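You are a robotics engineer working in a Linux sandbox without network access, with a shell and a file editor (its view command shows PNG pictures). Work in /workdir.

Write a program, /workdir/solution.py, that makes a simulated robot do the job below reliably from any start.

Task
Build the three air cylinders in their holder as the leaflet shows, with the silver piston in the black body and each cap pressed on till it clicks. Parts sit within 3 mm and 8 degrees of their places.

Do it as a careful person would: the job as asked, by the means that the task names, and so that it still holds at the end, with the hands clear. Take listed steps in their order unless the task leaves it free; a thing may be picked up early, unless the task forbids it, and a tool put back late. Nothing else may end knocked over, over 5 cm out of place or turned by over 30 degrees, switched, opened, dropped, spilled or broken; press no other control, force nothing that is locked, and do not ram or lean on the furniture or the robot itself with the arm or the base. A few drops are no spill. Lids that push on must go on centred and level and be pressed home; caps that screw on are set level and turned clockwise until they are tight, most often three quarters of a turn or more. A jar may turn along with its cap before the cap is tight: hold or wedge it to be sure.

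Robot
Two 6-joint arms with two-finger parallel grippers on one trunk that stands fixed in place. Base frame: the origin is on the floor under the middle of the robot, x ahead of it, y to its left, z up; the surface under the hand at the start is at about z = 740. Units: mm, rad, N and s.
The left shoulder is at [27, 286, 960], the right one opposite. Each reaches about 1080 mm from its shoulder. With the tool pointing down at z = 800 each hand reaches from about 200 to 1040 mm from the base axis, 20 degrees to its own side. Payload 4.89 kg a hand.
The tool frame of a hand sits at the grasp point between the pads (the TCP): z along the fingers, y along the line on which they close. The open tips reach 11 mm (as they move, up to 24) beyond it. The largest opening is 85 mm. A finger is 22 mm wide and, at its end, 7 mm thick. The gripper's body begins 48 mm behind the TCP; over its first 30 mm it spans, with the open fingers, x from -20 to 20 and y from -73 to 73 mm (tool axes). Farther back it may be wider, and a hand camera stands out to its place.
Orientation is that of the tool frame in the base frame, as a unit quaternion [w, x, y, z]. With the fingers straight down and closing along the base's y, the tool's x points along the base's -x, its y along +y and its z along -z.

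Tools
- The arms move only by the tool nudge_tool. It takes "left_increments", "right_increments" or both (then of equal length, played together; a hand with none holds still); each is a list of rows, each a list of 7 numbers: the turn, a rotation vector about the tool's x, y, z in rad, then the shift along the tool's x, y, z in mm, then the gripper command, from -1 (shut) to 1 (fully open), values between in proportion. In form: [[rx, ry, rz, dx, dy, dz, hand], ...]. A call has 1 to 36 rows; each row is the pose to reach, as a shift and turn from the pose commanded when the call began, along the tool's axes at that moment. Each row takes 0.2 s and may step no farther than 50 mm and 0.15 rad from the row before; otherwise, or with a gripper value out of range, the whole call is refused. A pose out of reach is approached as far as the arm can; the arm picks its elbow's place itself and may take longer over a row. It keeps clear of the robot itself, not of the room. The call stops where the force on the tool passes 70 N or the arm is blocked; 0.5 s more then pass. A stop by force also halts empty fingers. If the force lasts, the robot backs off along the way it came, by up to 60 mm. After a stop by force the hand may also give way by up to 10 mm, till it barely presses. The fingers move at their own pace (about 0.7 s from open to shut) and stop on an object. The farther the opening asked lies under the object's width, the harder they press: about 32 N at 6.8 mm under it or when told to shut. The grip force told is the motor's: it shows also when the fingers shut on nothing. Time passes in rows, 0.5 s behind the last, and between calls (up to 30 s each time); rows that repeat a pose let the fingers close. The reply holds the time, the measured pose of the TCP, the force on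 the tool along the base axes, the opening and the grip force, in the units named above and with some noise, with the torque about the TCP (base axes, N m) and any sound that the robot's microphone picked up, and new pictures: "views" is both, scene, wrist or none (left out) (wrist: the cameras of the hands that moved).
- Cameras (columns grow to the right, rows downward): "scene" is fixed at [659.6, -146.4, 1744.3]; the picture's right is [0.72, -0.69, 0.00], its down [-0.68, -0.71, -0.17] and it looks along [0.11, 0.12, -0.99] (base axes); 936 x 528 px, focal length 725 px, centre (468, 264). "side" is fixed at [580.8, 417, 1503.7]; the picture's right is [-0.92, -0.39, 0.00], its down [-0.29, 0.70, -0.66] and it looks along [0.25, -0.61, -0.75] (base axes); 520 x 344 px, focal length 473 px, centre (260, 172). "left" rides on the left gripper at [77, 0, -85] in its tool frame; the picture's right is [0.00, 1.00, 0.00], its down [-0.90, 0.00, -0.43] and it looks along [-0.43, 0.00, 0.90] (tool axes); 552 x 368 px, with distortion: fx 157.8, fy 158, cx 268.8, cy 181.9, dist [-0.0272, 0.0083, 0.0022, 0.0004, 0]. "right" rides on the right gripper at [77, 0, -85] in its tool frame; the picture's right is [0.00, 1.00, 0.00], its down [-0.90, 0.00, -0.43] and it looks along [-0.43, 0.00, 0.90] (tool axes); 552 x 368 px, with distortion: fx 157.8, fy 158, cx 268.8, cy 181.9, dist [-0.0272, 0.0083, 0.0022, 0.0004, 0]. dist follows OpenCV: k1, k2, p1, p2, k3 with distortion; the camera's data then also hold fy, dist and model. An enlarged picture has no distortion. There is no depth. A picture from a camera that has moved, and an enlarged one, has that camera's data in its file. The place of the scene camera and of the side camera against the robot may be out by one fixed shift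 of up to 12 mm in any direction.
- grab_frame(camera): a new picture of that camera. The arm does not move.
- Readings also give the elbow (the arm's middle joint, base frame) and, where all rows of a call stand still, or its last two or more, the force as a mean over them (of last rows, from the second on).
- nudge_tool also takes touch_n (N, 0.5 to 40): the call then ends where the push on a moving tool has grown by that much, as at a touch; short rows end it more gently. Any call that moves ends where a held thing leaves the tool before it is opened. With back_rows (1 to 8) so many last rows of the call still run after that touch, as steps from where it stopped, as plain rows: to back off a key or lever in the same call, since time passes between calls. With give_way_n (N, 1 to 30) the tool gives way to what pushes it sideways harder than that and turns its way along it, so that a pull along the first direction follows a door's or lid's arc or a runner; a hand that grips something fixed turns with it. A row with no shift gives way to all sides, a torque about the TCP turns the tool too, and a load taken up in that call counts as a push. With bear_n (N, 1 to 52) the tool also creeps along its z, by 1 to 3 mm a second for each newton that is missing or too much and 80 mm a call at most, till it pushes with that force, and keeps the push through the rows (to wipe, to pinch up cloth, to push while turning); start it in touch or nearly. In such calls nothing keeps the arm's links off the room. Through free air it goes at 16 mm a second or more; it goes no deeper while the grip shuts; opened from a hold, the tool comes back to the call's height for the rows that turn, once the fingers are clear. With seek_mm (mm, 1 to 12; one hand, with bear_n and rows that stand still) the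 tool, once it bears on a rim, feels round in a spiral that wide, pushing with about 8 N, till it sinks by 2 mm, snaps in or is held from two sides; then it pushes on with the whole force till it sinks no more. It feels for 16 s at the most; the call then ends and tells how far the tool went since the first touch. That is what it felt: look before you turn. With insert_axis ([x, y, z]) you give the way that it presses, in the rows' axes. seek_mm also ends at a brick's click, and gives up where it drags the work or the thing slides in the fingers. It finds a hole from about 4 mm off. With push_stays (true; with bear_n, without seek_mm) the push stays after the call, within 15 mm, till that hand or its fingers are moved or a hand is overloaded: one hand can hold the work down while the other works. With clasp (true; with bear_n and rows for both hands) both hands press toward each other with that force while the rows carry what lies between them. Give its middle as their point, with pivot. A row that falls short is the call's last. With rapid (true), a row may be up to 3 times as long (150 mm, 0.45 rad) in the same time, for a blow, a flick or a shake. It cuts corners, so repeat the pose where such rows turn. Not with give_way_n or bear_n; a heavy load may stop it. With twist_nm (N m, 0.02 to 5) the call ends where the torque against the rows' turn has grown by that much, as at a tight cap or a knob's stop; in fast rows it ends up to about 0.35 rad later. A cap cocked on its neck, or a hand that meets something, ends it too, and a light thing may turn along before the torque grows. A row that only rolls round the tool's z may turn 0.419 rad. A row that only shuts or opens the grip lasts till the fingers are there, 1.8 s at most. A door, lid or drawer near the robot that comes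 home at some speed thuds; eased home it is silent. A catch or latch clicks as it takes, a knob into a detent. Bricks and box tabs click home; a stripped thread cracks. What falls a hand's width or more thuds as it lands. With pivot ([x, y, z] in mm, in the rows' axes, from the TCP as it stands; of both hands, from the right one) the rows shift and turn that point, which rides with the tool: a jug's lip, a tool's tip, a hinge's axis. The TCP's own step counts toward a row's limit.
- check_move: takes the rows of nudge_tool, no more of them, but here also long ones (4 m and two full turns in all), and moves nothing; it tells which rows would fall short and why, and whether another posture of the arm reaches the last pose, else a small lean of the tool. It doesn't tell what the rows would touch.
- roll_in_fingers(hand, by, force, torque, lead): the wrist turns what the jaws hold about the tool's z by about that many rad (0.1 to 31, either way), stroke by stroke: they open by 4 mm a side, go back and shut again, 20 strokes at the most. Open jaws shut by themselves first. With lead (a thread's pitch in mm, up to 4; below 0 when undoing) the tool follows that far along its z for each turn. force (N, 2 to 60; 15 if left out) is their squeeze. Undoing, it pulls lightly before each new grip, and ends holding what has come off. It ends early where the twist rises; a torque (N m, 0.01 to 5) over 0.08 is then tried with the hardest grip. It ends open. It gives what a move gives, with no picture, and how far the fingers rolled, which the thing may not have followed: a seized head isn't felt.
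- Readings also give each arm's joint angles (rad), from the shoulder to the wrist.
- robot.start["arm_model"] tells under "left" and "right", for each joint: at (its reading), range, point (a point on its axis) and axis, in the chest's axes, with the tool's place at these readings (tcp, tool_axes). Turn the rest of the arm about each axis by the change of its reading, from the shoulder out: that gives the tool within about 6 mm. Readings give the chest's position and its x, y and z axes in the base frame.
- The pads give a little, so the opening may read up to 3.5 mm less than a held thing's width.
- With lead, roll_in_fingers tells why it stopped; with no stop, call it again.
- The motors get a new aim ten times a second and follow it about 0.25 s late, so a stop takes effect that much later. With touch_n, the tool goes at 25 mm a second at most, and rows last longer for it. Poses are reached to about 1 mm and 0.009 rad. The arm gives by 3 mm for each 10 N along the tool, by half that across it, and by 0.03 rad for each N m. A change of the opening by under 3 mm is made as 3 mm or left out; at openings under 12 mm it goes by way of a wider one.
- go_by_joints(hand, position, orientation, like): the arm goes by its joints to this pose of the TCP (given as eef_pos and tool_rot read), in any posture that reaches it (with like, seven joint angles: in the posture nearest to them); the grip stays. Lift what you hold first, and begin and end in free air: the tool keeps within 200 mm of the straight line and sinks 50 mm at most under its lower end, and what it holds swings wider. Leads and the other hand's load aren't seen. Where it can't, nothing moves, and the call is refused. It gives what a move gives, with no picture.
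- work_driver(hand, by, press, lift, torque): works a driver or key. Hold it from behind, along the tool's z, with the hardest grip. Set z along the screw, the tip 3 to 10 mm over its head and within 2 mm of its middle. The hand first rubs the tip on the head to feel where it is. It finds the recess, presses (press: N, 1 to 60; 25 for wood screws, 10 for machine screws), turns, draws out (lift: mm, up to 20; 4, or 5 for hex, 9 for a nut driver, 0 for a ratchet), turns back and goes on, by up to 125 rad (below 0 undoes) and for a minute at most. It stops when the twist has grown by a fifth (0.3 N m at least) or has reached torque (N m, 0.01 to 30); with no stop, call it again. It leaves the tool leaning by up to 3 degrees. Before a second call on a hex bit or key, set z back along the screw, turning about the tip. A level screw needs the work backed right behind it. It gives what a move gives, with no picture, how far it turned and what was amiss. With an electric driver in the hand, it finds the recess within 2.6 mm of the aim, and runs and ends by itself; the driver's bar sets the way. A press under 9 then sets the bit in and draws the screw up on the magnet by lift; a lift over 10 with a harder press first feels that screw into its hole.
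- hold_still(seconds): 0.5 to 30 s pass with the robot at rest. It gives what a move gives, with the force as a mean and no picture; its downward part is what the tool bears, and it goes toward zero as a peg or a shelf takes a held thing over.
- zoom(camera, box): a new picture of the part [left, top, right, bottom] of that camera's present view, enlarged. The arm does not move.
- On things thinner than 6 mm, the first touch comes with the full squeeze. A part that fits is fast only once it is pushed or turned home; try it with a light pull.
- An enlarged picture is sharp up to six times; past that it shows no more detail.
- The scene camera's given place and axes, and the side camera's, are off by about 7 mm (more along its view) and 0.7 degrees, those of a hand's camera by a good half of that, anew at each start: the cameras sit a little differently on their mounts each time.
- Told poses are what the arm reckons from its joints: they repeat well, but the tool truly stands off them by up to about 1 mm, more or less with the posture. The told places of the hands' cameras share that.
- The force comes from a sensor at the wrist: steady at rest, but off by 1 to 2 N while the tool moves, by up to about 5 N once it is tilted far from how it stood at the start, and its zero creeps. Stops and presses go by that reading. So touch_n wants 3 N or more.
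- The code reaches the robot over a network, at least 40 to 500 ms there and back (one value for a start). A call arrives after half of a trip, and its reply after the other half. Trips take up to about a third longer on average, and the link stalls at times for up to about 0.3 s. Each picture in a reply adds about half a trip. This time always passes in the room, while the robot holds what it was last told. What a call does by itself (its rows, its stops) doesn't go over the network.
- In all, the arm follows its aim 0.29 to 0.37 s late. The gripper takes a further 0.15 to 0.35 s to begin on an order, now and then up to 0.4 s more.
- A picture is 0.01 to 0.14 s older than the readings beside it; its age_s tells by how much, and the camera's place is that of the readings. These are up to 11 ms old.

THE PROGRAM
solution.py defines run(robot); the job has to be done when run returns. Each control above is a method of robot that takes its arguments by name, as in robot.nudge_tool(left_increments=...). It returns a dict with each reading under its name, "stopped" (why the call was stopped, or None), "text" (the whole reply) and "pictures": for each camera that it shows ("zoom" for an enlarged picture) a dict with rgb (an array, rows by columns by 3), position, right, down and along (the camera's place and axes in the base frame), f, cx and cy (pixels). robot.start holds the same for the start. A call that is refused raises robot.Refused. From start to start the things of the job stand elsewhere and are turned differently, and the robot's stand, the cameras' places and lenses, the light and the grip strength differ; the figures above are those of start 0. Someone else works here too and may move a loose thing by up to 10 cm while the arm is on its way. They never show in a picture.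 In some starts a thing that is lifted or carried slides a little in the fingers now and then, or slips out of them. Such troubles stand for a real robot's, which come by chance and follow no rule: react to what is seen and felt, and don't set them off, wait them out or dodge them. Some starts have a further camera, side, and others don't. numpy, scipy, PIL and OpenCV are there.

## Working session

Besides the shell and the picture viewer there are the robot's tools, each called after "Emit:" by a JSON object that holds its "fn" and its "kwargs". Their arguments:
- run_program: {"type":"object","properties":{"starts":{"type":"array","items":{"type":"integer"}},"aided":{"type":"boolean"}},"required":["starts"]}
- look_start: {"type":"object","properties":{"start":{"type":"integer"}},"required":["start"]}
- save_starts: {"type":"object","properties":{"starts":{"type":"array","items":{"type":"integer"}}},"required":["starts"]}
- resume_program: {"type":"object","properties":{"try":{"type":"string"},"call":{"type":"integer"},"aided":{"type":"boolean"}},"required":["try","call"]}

Start 0 reads:
time: 0.0
left_eef_pos: [534.7, 165.4, 1030.9]
left_tool_rot: [0.0, 0.0, 1.0, -0.001]
left_contact_force: [0.0, 0.0, 0.0]
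left_wrist_torque: [0.0, 0.0, 0.0]
left_finger_gap: 85.3
left_grip_force: 0.0
left_joint angles: [0.239, 0.106, 0.0, 1.747, 1.854, 1.569, 0.239]
left_elbow: [101.9, 402.0, 1383.1]
right_eef_pos: [609.5, -239.3, 1076.0]
right_tool_rot: [0.0, 0.0, 1.0, 0.0]
right_contact_force: [0.0, 0.0, 0.0]
right_wrist_torque: [0.0, 0.0, 0.0]
right_finger_gap: 85.3
right_grip_force: 0.0
right_joint angles: [0.086, 0.178, 0.0, 1.546, 1.724, 1.571, 0.084]
right_elbow: [134.2, -407.1, 1378.1]
chest position: [0.2, 0.0, 960.1]
chest axes: [[1.0, -0.0004, 0.0], [0.0004, 1.0, 0.0], [0.0, 0.0, 1.0]]
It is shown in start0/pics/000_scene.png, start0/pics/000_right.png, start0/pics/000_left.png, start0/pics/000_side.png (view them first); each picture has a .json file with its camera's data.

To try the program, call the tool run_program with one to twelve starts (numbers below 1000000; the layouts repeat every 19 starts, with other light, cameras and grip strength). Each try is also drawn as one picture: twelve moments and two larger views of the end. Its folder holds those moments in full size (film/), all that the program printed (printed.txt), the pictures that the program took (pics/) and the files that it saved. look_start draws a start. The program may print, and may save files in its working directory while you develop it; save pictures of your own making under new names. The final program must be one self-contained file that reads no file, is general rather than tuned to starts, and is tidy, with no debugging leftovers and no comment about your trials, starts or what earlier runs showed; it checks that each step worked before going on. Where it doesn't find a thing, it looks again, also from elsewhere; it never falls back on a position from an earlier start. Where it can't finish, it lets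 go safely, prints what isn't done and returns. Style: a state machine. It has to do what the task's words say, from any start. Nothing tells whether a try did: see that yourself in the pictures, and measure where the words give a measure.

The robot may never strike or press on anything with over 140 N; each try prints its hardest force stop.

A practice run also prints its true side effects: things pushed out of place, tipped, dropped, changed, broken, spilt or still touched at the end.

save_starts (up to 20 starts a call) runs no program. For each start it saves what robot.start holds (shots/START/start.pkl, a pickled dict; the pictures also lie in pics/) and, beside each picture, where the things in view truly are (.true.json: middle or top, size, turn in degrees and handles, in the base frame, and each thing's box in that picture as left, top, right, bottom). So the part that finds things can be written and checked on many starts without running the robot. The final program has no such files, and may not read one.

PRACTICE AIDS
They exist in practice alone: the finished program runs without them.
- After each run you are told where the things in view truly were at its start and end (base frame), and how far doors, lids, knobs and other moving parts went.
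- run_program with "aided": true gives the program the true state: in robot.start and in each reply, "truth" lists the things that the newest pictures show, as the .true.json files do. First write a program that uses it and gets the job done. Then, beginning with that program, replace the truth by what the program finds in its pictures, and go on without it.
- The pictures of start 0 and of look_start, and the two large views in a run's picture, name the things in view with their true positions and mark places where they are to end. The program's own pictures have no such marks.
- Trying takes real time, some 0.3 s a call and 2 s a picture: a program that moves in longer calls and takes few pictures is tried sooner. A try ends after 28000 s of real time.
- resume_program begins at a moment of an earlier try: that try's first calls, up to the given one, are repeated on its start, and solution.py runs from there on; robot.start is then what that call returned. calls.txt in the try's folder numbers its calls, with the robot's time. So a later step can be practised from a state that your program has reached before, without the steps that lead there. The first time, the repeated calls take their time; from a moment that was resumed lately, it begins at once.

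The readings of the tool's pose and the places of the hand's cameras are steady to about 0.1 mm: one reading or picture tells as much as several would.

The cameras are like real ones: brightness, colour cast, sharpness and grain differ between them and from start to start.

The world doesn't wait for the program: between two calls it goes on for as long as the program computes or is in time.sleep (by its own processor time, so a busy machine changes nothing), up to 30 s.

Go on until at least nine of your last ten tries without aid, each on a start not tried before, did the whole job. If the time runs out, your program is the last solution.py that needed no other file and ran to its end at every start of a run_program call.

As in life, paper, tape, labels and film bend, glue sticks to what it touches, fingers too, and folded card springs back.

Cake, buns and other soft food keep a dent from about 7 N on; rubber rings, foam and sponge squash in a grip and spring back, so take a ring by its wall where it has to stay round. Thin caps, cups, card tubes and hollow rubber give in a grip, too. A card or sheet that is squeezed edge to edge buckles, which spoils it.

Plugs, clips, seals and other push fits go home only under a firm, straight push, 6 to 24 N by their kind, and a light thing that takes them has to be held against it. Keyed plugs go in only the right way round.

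```bash
cd /workdir; ls -laR . | head -50; for f in start0/pics/*.json; do echo $f; cat $f; echo; done; nproc; free -g; python3 -V; pip list 2>/dev/null
```

```text
.:
total 16
drwxr-xr-x  4 agent agent 4096 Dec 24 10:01 .
drwxr-xr-x 22 root  root  4096 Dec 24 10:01 ..
drwxr-xr-x  2 agent agent 4096 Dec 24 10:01 pics
drwxr-xr-x  3 agent agent 4096 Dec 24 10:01 start0

./pics:
total 8
drwxr-xr-x 2 agent agent 4096 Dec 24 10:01 .
drwxr-xr-x 4 agent agent 4096 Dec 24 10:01 ..

./start0:
total 12
drwxr-xr-x 3 agent agent 4096 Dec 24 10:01 .
drwxr-xr-x 4 agent agent 4096 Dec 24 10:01 ..
drwxr-xr-x 2 agent agent 4096 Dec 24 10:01 pics

./start0/pics:
total 1512
drwxr-xr-x 2 agent agent   4096 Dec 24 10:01 .
drwxr-xr-x 3 agent agent   4096 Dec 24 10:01 ..
-rw-r--r-- 1 agent agent    271 Jan  1  1970 000_left.json
-rw-r--r-- 1 agent agent 313194 Jan  1  1970 000_left.png
-rw-r--r-- 1 agent agent    273 Jan  1  1970 000_right.json
-rw-r--r-- 1 agent agent 285488 Jan  1  1970 000_right.png
-rw-r--r-- 1 agent agent    197 Jan  1  1970 000_scene.json
-rw-r--r-- 1 agent agent 652974 Jan  1  1970 000_scene.png
-rw-r--r-- 1 agent agent    197 Jan  1  1970 000_side.json
-rw-r--r-- 1 agent agent 265131 Jan  1  1970 000_side.png
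start0/pics/000_left.json
{"position": [457.4, 165.7, 1115.8], "right": [0.0024, 1.0, -0.0011], "down": [0.9026, -0.0017, 0.4306], "along": [0.4306, -0.002, -0.9026], "f": 157.8, "cx": 268.8, "cy": 181.9, "fy": 158.0, "dist": [-0.0272, 0.0083, 0.0022, 0.0004, 0], "model": "radial", "age_s": 0.05}
start0/pics/000_right.json
{"position": [532.5, -239.3, 1160.7], "right": [0.001, 1.0, -0.0003], "down": [0.9026, -0.0008, 0.4305], "along": [0.4305, -0.0007, -0.9026], "f": 157.8, "cx": 268.8, "cy": 181.9, "fy": 158.0, "dist": [-0.0272, 0.0083, 0.0022, 0.0004, 0], "model": "radial", "age_s": 0.046}
start0/pics/000_scene.json
{"position": [659.6, -146.4, 1744.3], "right": [0.7217, -0.6922, 0.0], "down": [-0.6826, -0.7117, -0.1659], "along": [0.1149, 0.1198, -0.9861], "f": 725.3, "cx": 468.0, "cy": 264.0, "age_s": 0.049}
start0/pics/000_side.json
{"position": [580.8, 417.0, 1503.7], "right": [-0.9223, -0.3865, 0.0], "down": [-0.2916, 0.6959, -0.6563], "along": [0.2536, -0.6053, -0.7545], "f": 472.6, "cx": 260.0, "cy": 172.0, "age_s": 0.021}
2
               total        used        free      shared  buff/cache   available
Mem:               3           0           3           0           0           3
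Swap:              0           0           0
Python 3.13.15
```

View /workdir/start0/pics/000_scene.png

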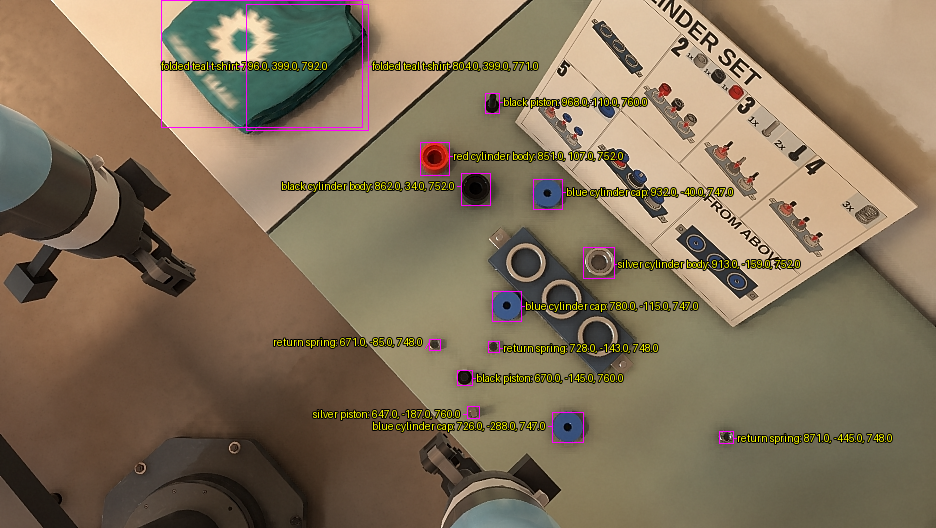

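View /workdir/start0/pics/000_right.png

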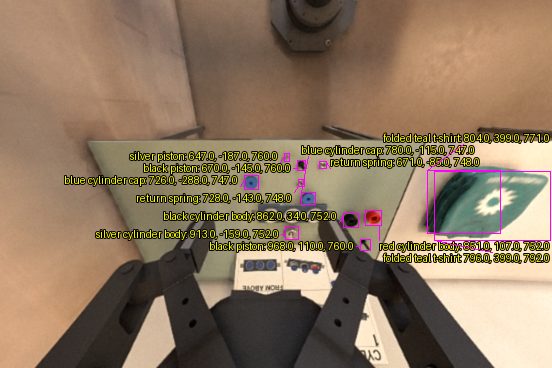

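View /workdir/start0/pics/000_left.png

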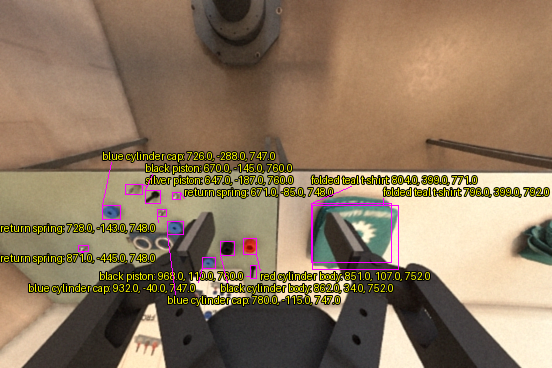

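View /workdir/start0/pics/000_side.png

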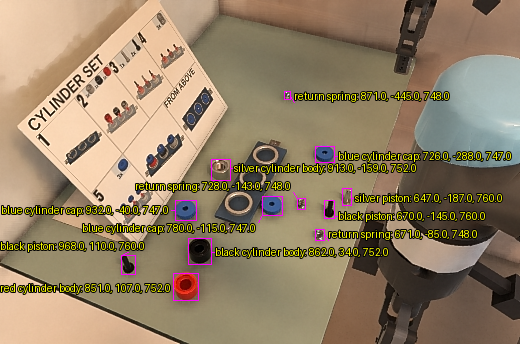

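Emit:
{"fn": "save_starts", "kwargs": {"starts": [0,1,2,3,4,5,6,7,8,9,10,11,12,13,14,15,16,17,18]}}

```text
shots/0: start.pkl, pics/000_scene.true.json, pics/000_right.true.json, pics/000_left.true.json, pics/000_side.true.json
shots/1: start.pkl, pics/000_scene.true.json, pics/000_right.true.json, pics/000_left.true.json, pics/000_side.true.json
shots/2: start.pkl, pics/000_scene.true.json, pics/000_right.true.json, pics/000_left.true.json, pics/000_side.true.json
shots/3: start.pkl, pics/000_scene.true.json, pics/000_right.true.json, pics/000_left.true.json, pics/000_side.true.json
shots/4: start.pkl, pics/000_scene.true.json, pics/000_right.true.json, pics/000_left.true.json, pics/000_side.true.json
shots/5: start.pkl, pics/000_scene.true.json, pics/000_right.true.json, pics/000_left.true.json, pics/000_side.true.json
shots/6: start.pkl, pics/000_scene.true.json, pics/000_right.true.json, pics/000_left.true.json, pics/000_side.true.json
shots/7: start.pkl, pics/000_scene.true.json, pics/000_right.true.json, pics/000_left.true.json, pics/000_side.true.json
shots/8: start.pkl, pics/000_scene.true.json, pics/000_right.true.json, pics/000_left.true.json, pics/000_side.true.json
shots/9: start.pkl, pics/000_scene.true.json, pics/000_right.true.json, pics/000_left.true.json, pics/000_side.true.json
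shots/10: start.pkl, pics/000_scene.true.json, pics/000_right.true.json, pics/000_left.true.json, pics/000_side.true.json
shots/11: start.pkl, pics/000_scene.true.json, pics/000_right.true.json, pics/000_left.true.json, pics/000_side.true.json
shots/12: start.pkl, pics/000_scene.true.json, pics/000_right.true.json, pics/000_left.true.json, pics/000_side.true.json
shots/13: start.pkl, pics/000_scene.true.json, pics/000_right.true.json, pics/000_left.true.json, pics/000_side.true.json
shots/14: start.pkl, pics/000_scene.true.json, pics/000_right.true.json, pics/000_left.true.json, pics/000_side.true.json
shots/15: start.pkl, pics/000_scene.true.json, pics/000_right.true.json, pics/000_left.true.json, pics/000_side.true.json
shots/16: start.pkl, pics/000_scene.true.json, pics/000_right.true.json, pics/000_left.true.json, pics/000_side.true.json
shots/17: start.pkl, pics/000_scene.true.json, pics/000_right.true.json, pics/000_left.true.json, pics/000_side.true.json
shots/18: start.pkl, pics/000_scene.true.json, pics/000_right.true.json, pics/000_left.true.json, pics/000_side.true.json
```

```bash
cd /workdir; ls -R shots/0 shots/1; cat shots/0/pics/000_scene.true.json; python3 -c "
import pickle
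s=pickle.load(open('shots/0/start.pkl','rb'))
for k,v in s.items():
    if k=='pictures':
        for c,p in v.items(): print(c,{a:(b if a!='rgb' else b.shape) for a,b in p.items()})
    else: print(k,':',v)
"; python3 -c "import cv2,scipy,numpy,PIL;print(cv2.__version__,scipy.__version__,numpy.__version__,PIL.__version__)"; python3 -c "import matplotlib"; python3 -c "import torch"; python3 -c "import sklearn"; which gcc g++ cc
```

```text
shots/0:
pics
start.pkl

shots/0/pics:
000_left.json
000_left.png
000_left.true.json
000_right.json
000_right.png
000_right.true.json
000_scene.json
000_scene.png
000_scene.true.json
000_side.json
000_side.png
000_side.true.json

shots/1:
pics
start.pkl

shots/1/pics:
000_left.json
000_left.png
000_left.true.json
000_right.json
000_right.png
000_right.true.json
000_scene.json
000_scene.png
000_scene.true.json
000_side.json
000_side.png
000_side.true.json
{"time_s": 0.0, "things": [{"name": "red cylinder body", "centre": [851.0, 107.0, 752.0], "size": [40.0, 40.0, 25.0], "yaw": -11.0, "tilt": 0, "foot_top_z": [740.0, 765.0], "box": [420, 142, 449, 175]}, {"name": "black piston", "centre": [968.0, 110.0, 760.0], "size": [20.0, 20.0, 40.0], "yaw": -115.0, "tilt": 0, "foot_top_z": [740.0, 780.0], "box": [485, 93, 499, 113]}, {"name": "return spring", "centre": [671.0, -85.0, 748.0], "size": [15.0, 14.0, 16.0], "yaw": 172.0, "tilt": 0, "foot_top_z": [740.0, 756.0], "box": [429, 339, 440, 350]}, {"name": "black cylinder body", "centre": [862.0, 34.0, 752.0], "size": [40.0, 40.0, 25.0], "yaw": 92.0, "tilt": 0, "foot_top_z": [740.0, 765.0], "box": [461, 173, 490, 205]}, {"name": "silver piston", "centre": [647.0, -187.0, 760.0], "size": [16.0, 16.0, 40.0], "yaw": 137.0, "tilt": 0, "foot_top_z": [740.0, 780.0], "box": [467, 406, 479, 418]}, {"name":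 "return spring", "centre": [871.0, -445.0, 748.0], "size": [15.0, 14.0, 16.0], "yaw": 61.0, "tilt": 0, "foot_top_z": [740.0, 756.0], "box": [719, 431, 733, 443]}, {"name": "silver cylinder body", "centre": [913.0, -159.0, 752.0], "size": [40.0, 40.0, 25.0], "yaw": 136.0, "tilt": 0, "foot_top_z": [740.0, 765.0], "box": [583, 247, 614, 278]}, {"name": "black piston", "centre": [670.0, -145.0, 760.0], "size": [20.0, 20.0, 40.0], "yaw": 53.0, "tilt": 0, "foot_top_z": [740.0, 780.0], "box": [457, 370, 472, 385]}, {"name": "return spring", "centre": [728.0, -143.0, 748.0], "size": [15.0, 14.0, 16.0], "yaw": 128.0, "tilt": 0, "foot_top_z": [740.0, 756.0], "box": [488, 341, 499, 352]}, {"name": "blue cylinder cap", "centre": [932.0, -40.0, 747.0], "size": [40.0, 40.0, 15.0], "yaw": 69.0, "tilt": 0, "foot_top_z": [740.0, 755.0], "box": [533, 179, 562, 209]}, {"name": "blue cylinder cap", "centre": [726.0, -288.0, 747.0], "size": [40.0, 40.0, 15.0], "yaw": 116.0, "tilt": 0, "foot_top_z": [740.0, 755.0], "box": [552, 412, 583, 442]}, {"name": "blue cylinder cap", "centre": [780.0, -115.0, 747.0], "size": [40.0, 40.0, 15.0], "yaw": 106.0, "tilt": 0, "foot_top_z": [740.0, 755.0], "box": [492, 291, 521, 321]}, {"name": "folded teal t-shirt", "centre": [796.0, 399.0, 792.0], "size": [215.0, 244.0, 21.0], "yaw": -90.0, "tilt": 0, "foot_top_z": [780.0, 804.0], "box": [161, 0, 362, 127]}, {"name": "folded teal t-shirt", "centre": [804.0, 399.0, 771.0], "size": [215.0, 244.0, 21.0], "yaw": -89.0, "tilt": 0, "foot_top_z": [759.0, 783.0], "box": [246, 4, 368, 130]}]}stopped : None
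text : time: 0.0
left_eef_pos: [534.7, 165.4, 1030.9]
left_tool_rot: [0.0, 0.0, 1.0, -0.001]
left_contact_force: [0.0, 0.0, 0.0]
left_wrist_torque: [0.0, 0.0, 0.0]
left_finger_gap: 85.3
left_grip_force: 0.0
left_joint angles: [0.239, 0.106, 0.0, 1.747, 1.854, 1.569, 0.239]
left_elbow: [101.9, 402.0, 1383.1]
right_eef_pos: [609.5, -239.3, 1076.0]
right_tool_rot: [0.0, 0.0, 1.0, 0.0]
right_contact_force: [0.0, 0.0, 0.0]
right_wrist_torque: [0.0, 0.0, 0.0]
right_finger_gap: 85.3
right_grip_force: 0.0
right_joint angles: [0.086, 0.178, 0.0, 1.546, 1.724, 1.571, 0.084]
right_elbow: [134.2, -407.1, 1378.1]
chest position: [0.2, 0.0, 960.1]
chest axes: [[1.0, -0.0004, 0.0], [0.0004, 1.0, 0.0], [0.0, 0.0, 1.0]]
time : 0.0
left_eef_pos : [534.7, 165.4, 1030.9]
left_tool_rot : [0.0, 0.0, 1.0, -0.001]
left_contact_force : [0.0, 0.0, 0.0]
left_wrist_torque : [0.0, 0.0, 0.0]
left_finger_gap : 85.3
left_grip_force : 0.0
left_joint angles : [0.239, 0.106, 0.0, 1.747, 1.854, 1.569, 0.239]
left_elbow : [101.9, 402.0, 1383.1]
right_eef_pos : [609.5, -239.3, 1076.0]
right_tool_rot : [0.0, 0.0, 1.0, 0.0]
right_contact_force : [0.0, 0.0, 0.0]
right_wrist_torque : [0.0, 0.0, 0.0]
right_finger_gap : 85.3
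right_grip_force : 0.0
right_joint angles : [0.086, 0.178, 0.0, 1.546, 1.724, 1.571, 0.084]
right_elbow : [134.2, -407.1, 1378.1]
chest position : [0.2, 0.0, 960.1]
chest axes : [[1.0, -0.0004, 0.0], [0.0004, 1.0, 0.0], [0.0, 0.0, 1.0]]
scene {'position': array([ 659.6, -146.4, 1744.3]), 'right': array([ 0.7217, -0.6922,  0.    ]), 'down': array([-0.6826, -0.7117, -0.1659]), 'along': array([ 0.1149,  0.1198, -0.9861]), 'f': 725.3, 'cx': 468.0, 'cy': 264.0, 'age_s': 0.049, 'rgb': (528, 936, 3)}
right {'position': array([ 532.5, -239.3, 1160.7]), 'right': array([ 1.e-03,  1.e+00, -3.e-04]), 'down': array([ 9.026e-01, -8.000e-04,  4.305e-01]), 'along': array([ 4.305e-01, -7.000e-04, -9.026e-01]), 'f': 157.8, 'cx': 268.8, 'cy': 181.9, 'fy': 158.0, 'dist': array([-0.0272,  0.0083,  0.0022,  0.0004,  0.    ]), 'model': 'radial', 'age_s': 0.046, 'rgb': (368, 552, 3)}
left {'position': array([ 457.4,  165.7, 1115.8]), 'right': array([ 0.0024,  1.    , -0.0011]), 'down': array([ 0.9026, -0.0017,  0.4306]), 'along': array([ 0.4306, -0.002 , -0.9026]), 'f': 157.8, 'cx': 268.8, 'cy': 181.9, 'fy': 158.0, 'dist': array([-0.0272,  0.0083,  0.0022,  0.0004,  0.    ]), 'model': 'radial', 'age_s': 0.05, 'rgb': (368, 552, 3)}
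side {'position': array([ 580.8,  417. , 1503.7]), 'right': array([-0.9223, -0.3865,  0.    ]), 'down': array([-0.2916,  0.6959, -0.6563]), 'along': array([ 0.2536, -0.6053, -0.7545]), 'f': 472.6, 'cx': 260.0, 'cy': 172.0, 'age_s': 0.021, 'rgb': (344, 520, 3)}
arm_model : {'left': {'at': [0.23998, 0.10629, 0.0, 1.7476, 1.85389, 1.5694, 0.23963], 'range': [[-2.96706, 2.96706], [-1.65806, 1.95477], [0.0, 0.0], [0.03491, 2.86234], [-1.15192, 4.76475], [-2.96706, 2.96706], [-3.05433, 3.05433]], 'point': [[60.0, 420.0, 0.0], [27.2, 286.0, 0.0], [27.2, 286.0, 0.0], [102.1, 402.5, 422.6], [467.8, 313.0, 313.1], [437.6, 189.7, 313.1], [534.7, 165.8, 213.1]], 'axis': [[0.0, 0.0, -1.0], [0.2377, 0.9713, 0.0], [0.0, 0.0, 0.0], [0.2377, 0.9713, 0.0], [-0.2377, -0.9713, 0.0], [0.9713, -0.2377, 0.0001], [0.0003, 0.0014, 1.0]], 'slides': [False, False, False, False, False, False, False], 'tcp': [534.6, 165.5, 71.1], 'tool_axes': [[-1.0, 0.0002, 0.0003], [0.0002, 1.0, -0.0014], [-0.0003, -0.0014, -1.0]]}, 'right': {'at': [0.085, 0.17872, 0.0, 1.54654, 1.72508, 1.57149, 0.08412], 'range': [[-2.96706, 2.96706], [-1.65806, 1.95477], [0.0, 0.0], [0.03491, 2.86234], [-1.15192, 4.76475], [-2.96706, 2.96706], [-3.05433, 3.05433]], 'point': [[60.0, -420.0, 0.0], [48.3, -282.5, 0.0], [48.3, -282.5, 0.0], [134.7, -406.6, 418.2], [520.6, -373.7, 357.9], [509.8, -247.2, 357.9], [609.4, -238.8, 257.9]], 'axis': [[0.0, 0.0, 1.0], [-0.0849, 0.9964, 0.0], [0.0, 0.0, 0.0], [-0.0849, 0.9964, 0.0], [0.0849, -0.9964, 0.0], [-0.9964, -0.0849, 0.0002], [-0.0002, -0.0007, -1.0]], 'slides': [False, False, False, False, False, False, False], 'tcp': [609.4, -238.9, 115.9], 'tool_axes': [[-1.0, -0.0009, 0.0002], [-0.0009, 1.0, -0.0007], [-0.0002, -0.0007, -1.0]]}}
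4.12.0 1.16.1 2.3.5 12.3.0Traceback (most recent call last):
  File "<string>", line 1, in <module>
    import matplotlib
ModuleNotFoundError: No module named 'matplotlib'
Traceback (most recent call last):
  File "<string>", line 1, in <module>
    import torch
ModuleNotFoundError: No module named 'torch'
Traceback (most recent call last):
  File "<string>", line 1, in <module>
    import sklearn
ModuleNotFoundError: No module named 'sklearn'
which: no gcc in (/usr/local/sbin:/usr/local/bin:/usr/sbin:/usr/bin:/sbin:/bin)
which: no g++ in (/usr/local/sbin:/usr/local/bin:/usr/sbin:/usr/bin:/sbin:/bin)
which: no cc in (/usr/local/sbin:/usr/local/bin:/usr/sbin:/usr/bin:/sbin:/bin)
```

```bash
cd /workdir; mkdir -p dev out; cat > dev/mont.py <<'E'
import pickle,sys,numpy as np,cv2
def load(s): return pickle.load(open(f'/workdir/shots/{s}/start.pkl','rb'))
if __name__=='__main__':
  for g in range(0,19,4):
    ims=[]
    for s in range(g,g+4):
        try: p=load(s)['pictures']
        except: ims.append(np.zeros((528,936,3),np.uint8)); continue
        im=p['scene']['rgb'][:,:,::-1].copy()
        im=cv2.resize(im,(936,528))
        cv2.putText(im,str(s),(5,25),0,1,(0,255,255),2)
        ims.append(im)
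    cv2.imwrite(f'/workdir/out/m{g}.png',np.vstack([np.hstack(ims[:2]),np.hstack(ims[2:])]))
  for s in range(19):
    st=load(s)
    print(s,list(st['pictures']),[ (c,p['rgb'].shape[:2],p['f']) for c,p in st['pictures'].items()], st['pictures']['scene']['position'],st['left_eef_pos'],st['right_eef_pos'],st['chest position'])
E
python3 dev/mont.py
```

```text
0 ['scene', 'right', 'left', 'side'] [('scene', (528, 936), 725.3), ('right', (368, 552), 157.8), ('left', (368, 552), 157.8), ('side', (344, 520), 472.6)] [ 659.6 -146.4 1744.3] [534.7, 165.4, 1030.9] [609.5, -239.3, 1076.0] [0.2, 0.0, 960.1]
1 ['scene', 'right', 'left', 'side'] [('scene', (528, 936), 717.4), ('right', (368, 552), 157.8), ('left', (368, 552), 157.8), ('side', (344, 520), 472.6)] [ 569.6  275.8 1657. ] [601.2, 288.6, 1061.8] [616.8, -212.5, 996.8] [0.0, -0.1, 960.1]
2 ['scene', 'right', 'left', 'side'] [('scene', (528, 936), 645.2), ('right', (368, 552), 157.8), ('left', (368, 552), 157.8), ('side', (344, 520), 394.5)] [ 476.1  -26.  1706.3] [532.1, 175.7, 1081.4] [557.5, -257.8, 988.7] [-0.1, 0.1, 960.1]
3 ['scene', 'right', 'left', 'side'] [('scene', (528, 936), 524.1), ('right', (368, 552), 157.8), ('left', (368, 552), 157.8), ('side', (344, 520), 472.6)] [ 600.9 -139.  1735. ] [624.1, 195.6, 997.5] [591.9, -325.3, 1001.7] [-0.1, -0.1, 960.1]
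4 ['scene', 'right', 'left', 'side'] [('scene', (528, 936), 587.6), ('right', (368, 552), 157.8), ('left', (368, 552), 157.8), ('side', (344, 520), 424.8)] [ 461.3 -193.  1706.6] [542.0, 240.5, 993.2] [586.3, -337.3, 1043.3] [0.1, -0.0, 959.9]
5 ['scene', 'right', 'left', 'side'] [('scene', (528, 936), 648.8), ('right', (368, 552), 157.8), ('left', (368, 552), 157.8), ('side', (344, 520), 423.6)] [ 879.5 -132.5 1800.8] [554.0, 85.4, 1040.5] [526.6, -384.5, 1022.8] [0.1, 0.0, 959.9]
6 ['scene', 'right', 'left', 'side'] [('scene', (528, 936), 712.7), ('right', (368, 552), 157.8), ('left', (368, 552), 157.8), ('side', (344, 520), 472.6)] [ 445.8 -146.  1677.6] [694.9, 257.1, 1038.2] [562.6, -384.1, 1037.8] [0.1, 0.2, 960.0]
7 ['scene', 'right', 'left', 'side'] [('scene', (528, 936), 623.3), ('right', (368, 552), 157.8), ('left', (368, 552), 157.8), ('side', (344, 520), 421.0)] [ 543.1  275.  1668.4] [496.4, 338.7, 992.3] [659.1, -137.5, 1020.8] [-0.1, -0.0, 960.0]
8 ['scene', 'right', 'left', 'side'] [('scene', (528, 936), 662.9), ('right', (368, 552), 157.8), ('left', (368, 552), 157.8), ('side', (344, 520), 472.6)] [ 433.6  -26.1 1704.1] [535.7, 164.2, 1078.0] [574.1, -352.6, 985.1] [-0.0, 0.0, 959.9]
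9 ['scene', 'right', 'left', 'side'] [('scene', (528, 936), 660.1), ('right', (368, 552), 157.8), ('left', (368, 552), 157.8), ('side', (344, 520), 472.6)] [ 387.2   12.4 1720.6] [597.6, 199.0, 1082.1] [549.7, -236.6, 1014.6] [0.2, 0.2, 960.1]
10 ['scene', 'right', 'left', 'side'] [('scene', (528, 936), 660.6), ('right', (368, 552), 157.8), ('left', (368, 552), 157.8), ('side', (344, 520), 472.6)] [ 482.3 -181.2 1743.8] [704.6, 244.3, 1009.9] [608.2, -305.7, 1013.3] [-0.0, 0.3, 959.8]
11 ['scene', 'right', 'left', 'side'] [('scene', (528, 936), 663.6), ('right', (368, 552), 157.8), ('left', (368, 552), 157.8), ('side', (344, 520), 434.7)] [ 460.1 -105.9 1703.8] [600.0, 132.7, 1063.5] [698.4, -330.0, 998.0] [-0.0, 0.0, 960.0]
12 ['scene', 'right', 'left', 'side'] [('scene', (528, 936), 556.1), ('right', (368, 552), 157.8), ('left', (368, 552), 157.8), ('side', (344, 520), 472.6)] [ 485.6    2.  1707.1] [544.2, 132.5, 1016.5] [544.7, -270.1, 1008.3] [0.1, -0.0, 960.0]
13 ['scene', 'right', 'left', 'side'] [('scene', (528, 936), 582.8), ('right', (368, 552), 157.8), ('left', (368, 552), 157.8), ('side', (344, 520), 444.8)] [ 549.  -211.3 1771.5] [643.8, 244.4, 1009.7] [604.6, -262.6, 1019.4] [-0.0, -0.1, 960.0]
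14 ['scene', 'right', 'left', 'side'] [('scene', (528, 936), 654.2), ('right', (368, 552), 157.8), ('left', (368, 552), 157.8), ('side', (344, 520), 472.6)] [ 811.5    2.4 1741.6] [547.3, 120.7, 1018.0] [577.2, -289.5, 1073.0] [-0.1, -0.1, 960.1]
15 ['scene', 'right', 'left', 'side'] [('scene', (528, 936), 680.4), ('right', (368, 552), 157.8), ('left', (368, 552), 157.8), ('side', (344, 520), 472.6)] [ 524.6 -196.8 1714.5] [571.4, 158.3, 1077.1] [657.4, -304.5, 1083.7] [0.1, 0.0, 960.0]
16 ['scene', 'right', 'left', 'side'] [('scene', (528, 936), 607.4), ('right', (368, 552), 157.8), ('left', (368, 552), 157.8), ('side', (344, 520), 360.9)] [ 524.5   21.7 1678.1] [686.7, 331.8, 1065.7] [643.2, -221.1, 1088.4] [-0.1, 0.0, 960.0]
17 ['scene', 'right', 'left', 'side'] [('scene', (528, 936), 668.2), ('right', (368, 552), 157.8), ('left', (368, 552), 157.8), ('side', (344, 520), 385.6)] [ 521.6 -266.8 1768.7] [625.6, 247.3, 1002.6] [583.2, -264.0, 989.3] [0.0, -0.1, 960.1]
18 ['scene', 'right', 'left', 'side'] [('scene', (528, 936), 535.8), ('right', (368, 552), 157.8), ('left', (368, 552), 157.8), ('side', (344, 520), 376.3)] [ 512.6  198.7 1753.8] [693.2, 369.9, 1051.9] [622.2, -280.4, 1046.0] [0.1, 0.0, 960.1]
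```

View /workdir/out/m0.png

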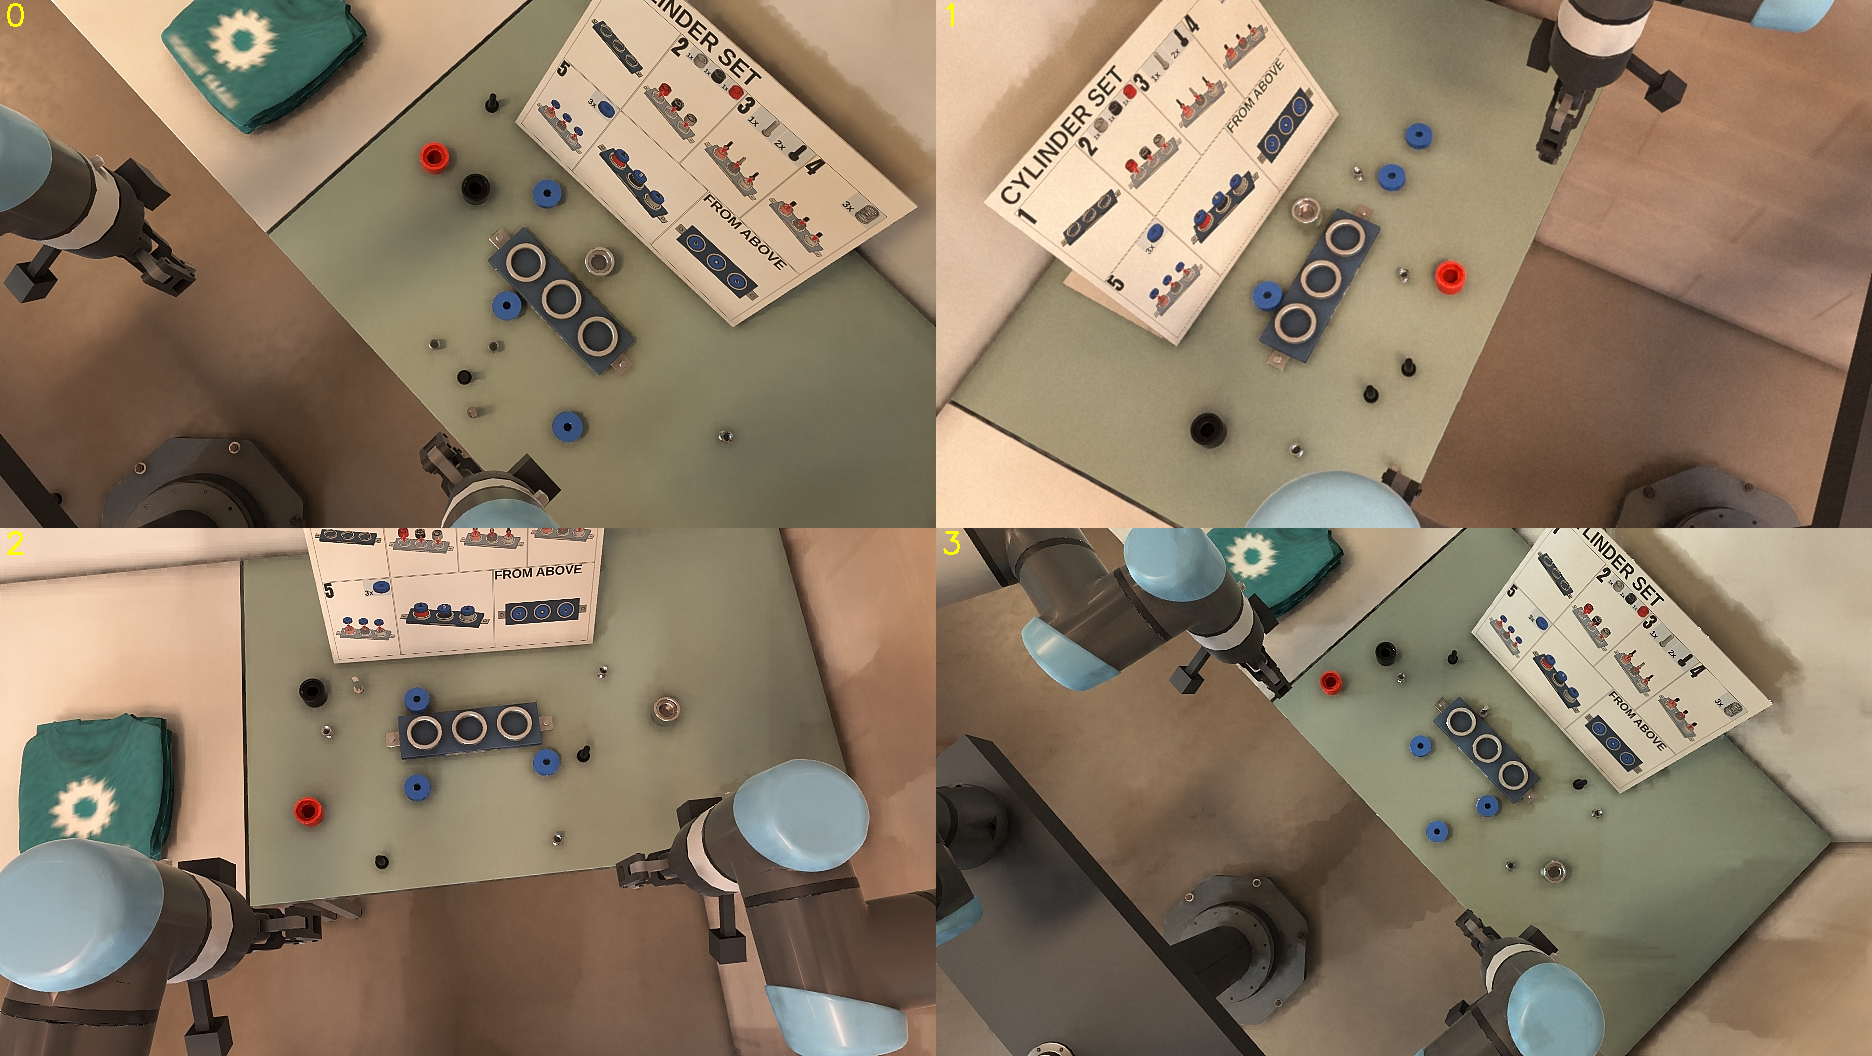

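View /workdir/out/m4.png

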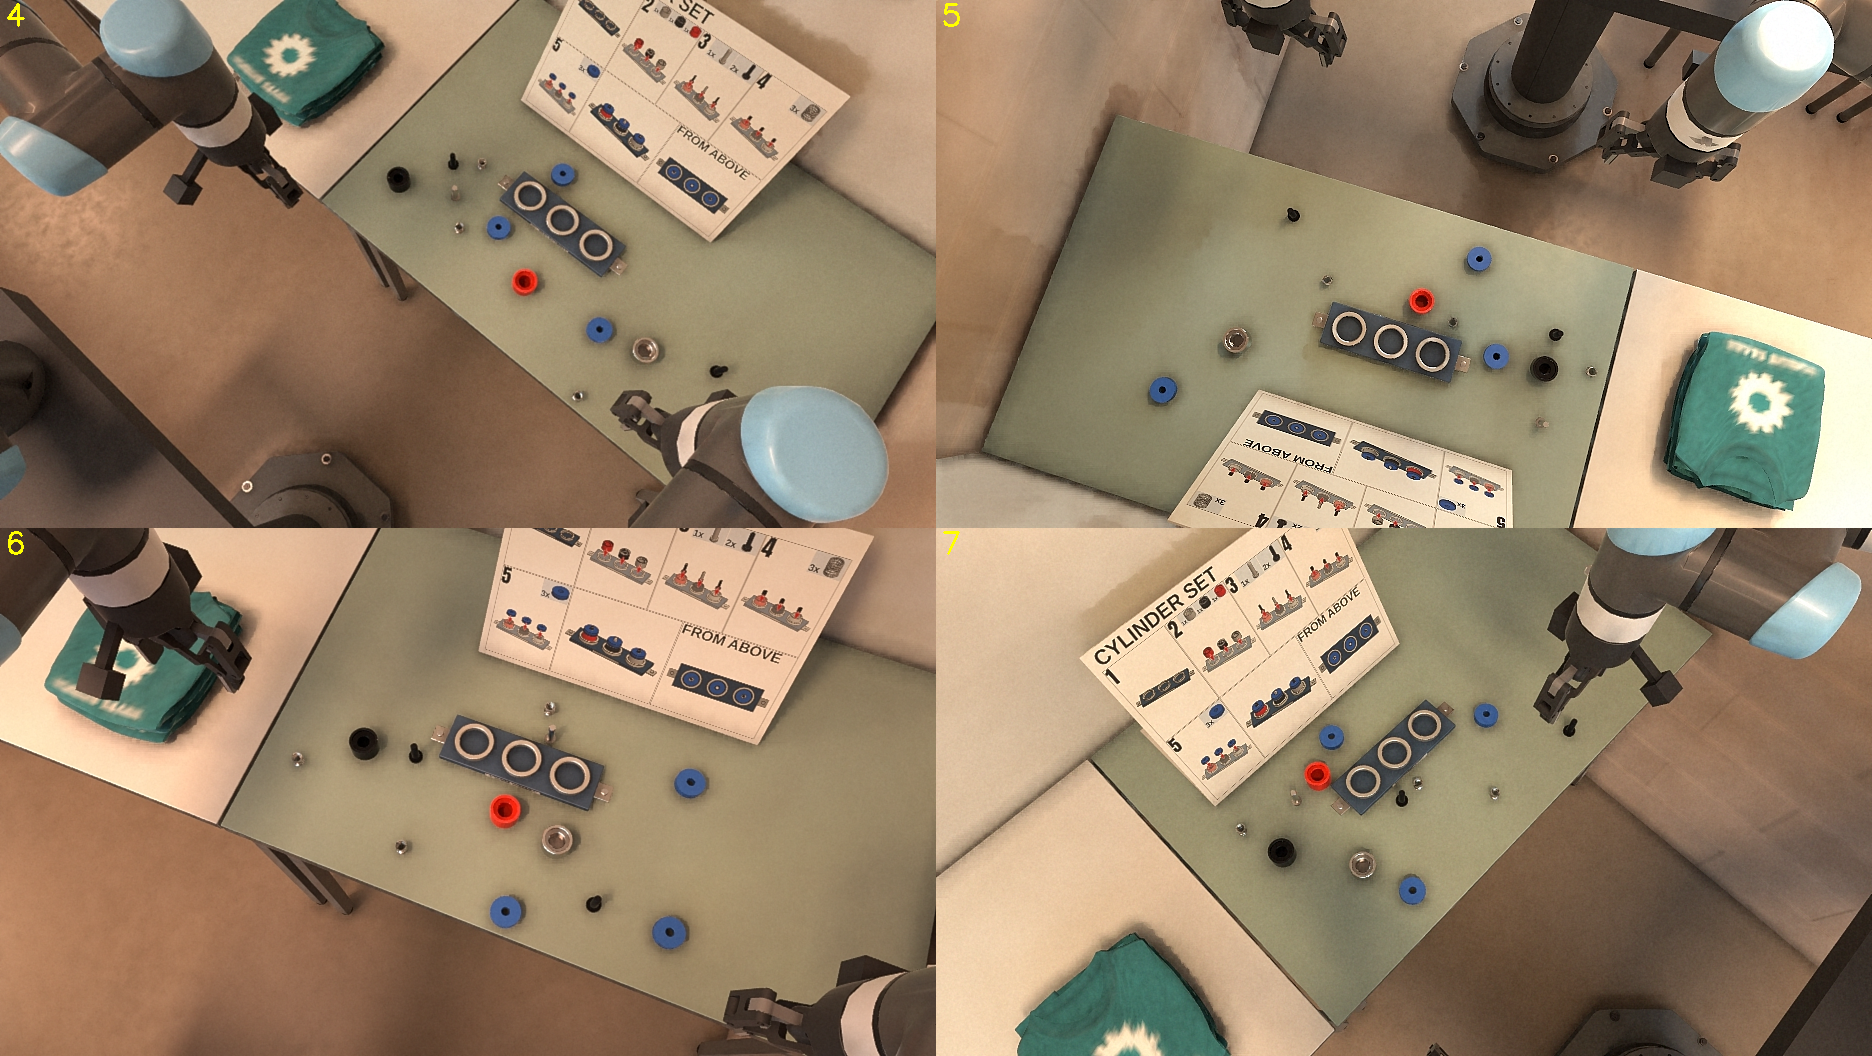

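View /workdir/out/m8.png

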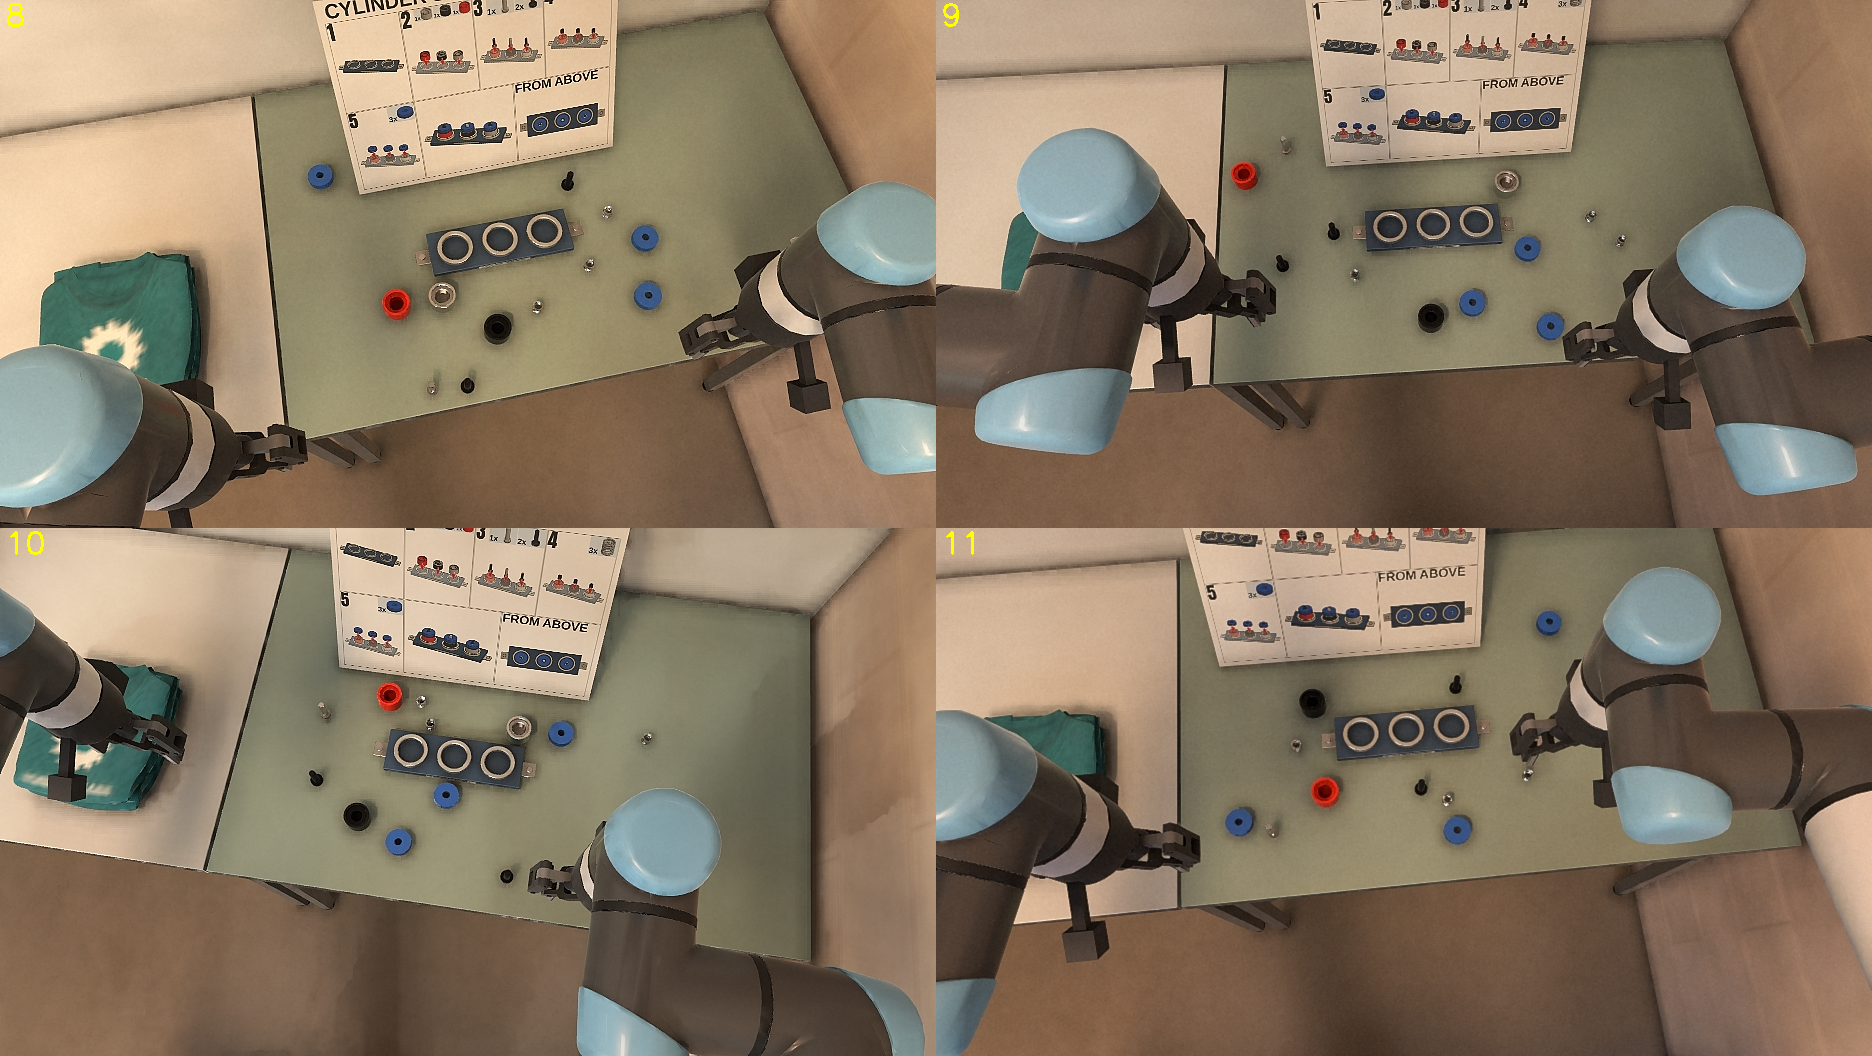

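```bash
cd /workdir; cat > dev/lay.py <<'E'
import json,glob,numpy as np
def things(s):
    T={}
    for f in glob.glob(f'/workdir/shots/{s}/pics/*.true.json'):
        for t in json.load(open(f))['things']:
            T[(t['name'],tuple(t['centre']))]=t
    return list(T.values())
if __name__=='__main__':
  names=set()
  for s in range(19):
    T=things(s)
    for t in T: names.add((t['name'],tuple(t['size']),tuple(t['foot_top_z']),t['tilt']))
    P=[t for t in T if 'shirt' not in t['name']]
    C=np.array([t['centre'][:2] for t in P])
    D=np.linalg.norm(C[:,None]-C[None],axis=2)+np.eye(len(C))*1e3
    print(s,len(P),'x',C[:,0].min(),C[:,0].max(),'y',C[:,1].min(),C[:,1].max(),'mind',D.min().round())
  for n in sorted(names): print(n)
E
python3 dev/lay.py
```

```text
0 12 x 647.0 968.0 y -445.0 110.0 mind 48.0
1 12 x 638.0 907.0 y -281.0 229.0 mind 49.0
2 12 x 648.0 931.0 y -367.0 193.0 mind 59.0
3 12 x 664.0 921.0 y -358.0 185.0 mind 55.0
4 12 x 624.0 911.0 y -402.0 206.0 mind 52.0
5 12 x 668.0 1019.0 y -484.0 161.0 mind 59.0
6 12 x 634.0 931.0 y -316.0 231.0 mind 45.0
7 12 x 663.0 935.0 y -247.0 247.0 mind 37.0
8 12 x 631.0 1008.0 y -381.0 96.0 mind 49.0
9 12 x 659.0 1004.0 y -361.0 248.0 mind 62.0
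10 12 x 663.0 929.0 y -413.0 111.0 mind 43.0
11 12 x 676.0 1007.0 y -412.0 100.0 mind 44.0
12 12 x 667.0 943.0 y -455.0 125.0 mind 68.0
13 12 x 718.0 992.0 y -544.0 136.0 mind 51.0
14 12 x 661.0 1006.0 y -439.0 82.0 mind 60.0
15 12 x 645.0 976.0 y -277.0 260.0 mind 58.0
16 12 x 623.0 907.0 y -245.0 150.0 mind 65.0
17 12 x 683.0 1024.0 y -470.0 174.0 mind 56.0
18 12 x 666.0 959.0 y -390.0 242.0 mind 69.0
('black cylinder body', (40.0, 40.0, 25.0), (740.0, 765.0), 0)
('black piston', (20.0, 20.0, 40.0), (740.0, 780.0), 0)
('blue cylinder cap', (40.0, 40.0, 15.0), (740.0, 755.0), 0)
('folded teal t-shirt', (215.0, 244.0, 21.0), (740.0, 761.0), 0)
('folded teal t-shirt', (215.0, 244.0, 21.0), (759.0, 783.0), 0)
('folded teal t-shirt', (215.0, 244.0, 21.0), (780.0, 804.0), 0)
('red cylinder body', (40.0, 40.0, 25.0), (740.0, 765.0), 0)
('return spring', (15.0, 14.0, 16.0), (740.0, 756.0), 0)
('silver cylinder body', (40.0, 40.0, 25.0), (740.0, 765.0), 0)
('silver piston', (16.0, 16.0, 40.0), (740.0, 780.0), 0)
```

```bash
cd /workdir; cat > solution.py <<'E'
import numpy as np, cv2, pickle
def proj(p,X):
    d=np.array(X,float)-p['position']
    z=d@p['along']
    return np.array([p['cx']+p['f']*(d@p['right'])/z,p['cy']+p['f']*(d@p['down'])/z])
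def run(robot):
    print([k for k in dir(robot) if not k.startswith('_')])
    st=robot.start
    print(st.get('truth'))
    p=st['pictures']['side']
    for box in ([10,0,240,230],[70,30,170,130],[120,10,220,110],[80,110,200,220],[170,130,360,260]):
        r=robot.zoom(camera='side',box=box)
        z=r['pictures']['zoom']
        print(box,{k:(v if k!='rgb' else v.shape) for k,v in z.items()},r['text'])
    for box in ([480,220,640,380],[400,80,580,220],[420,320,520,430]):
        r=robot.zoom(camera='scene',box=box)
        z=r['pictures']['zoom']
        print(box,{k:(v if k!='rgb' else v.shape) for k,v in z.items()})
    r=robot.zoom(camera='right',box=[230,140,400,260])
    z=r['pictures']['zoom']
    print(box,{k:(v if k!='rgb' else v.shape) for k,v in z.items()}, r['text'])
    print(r.keys())
E
```

```text
(no output)
```

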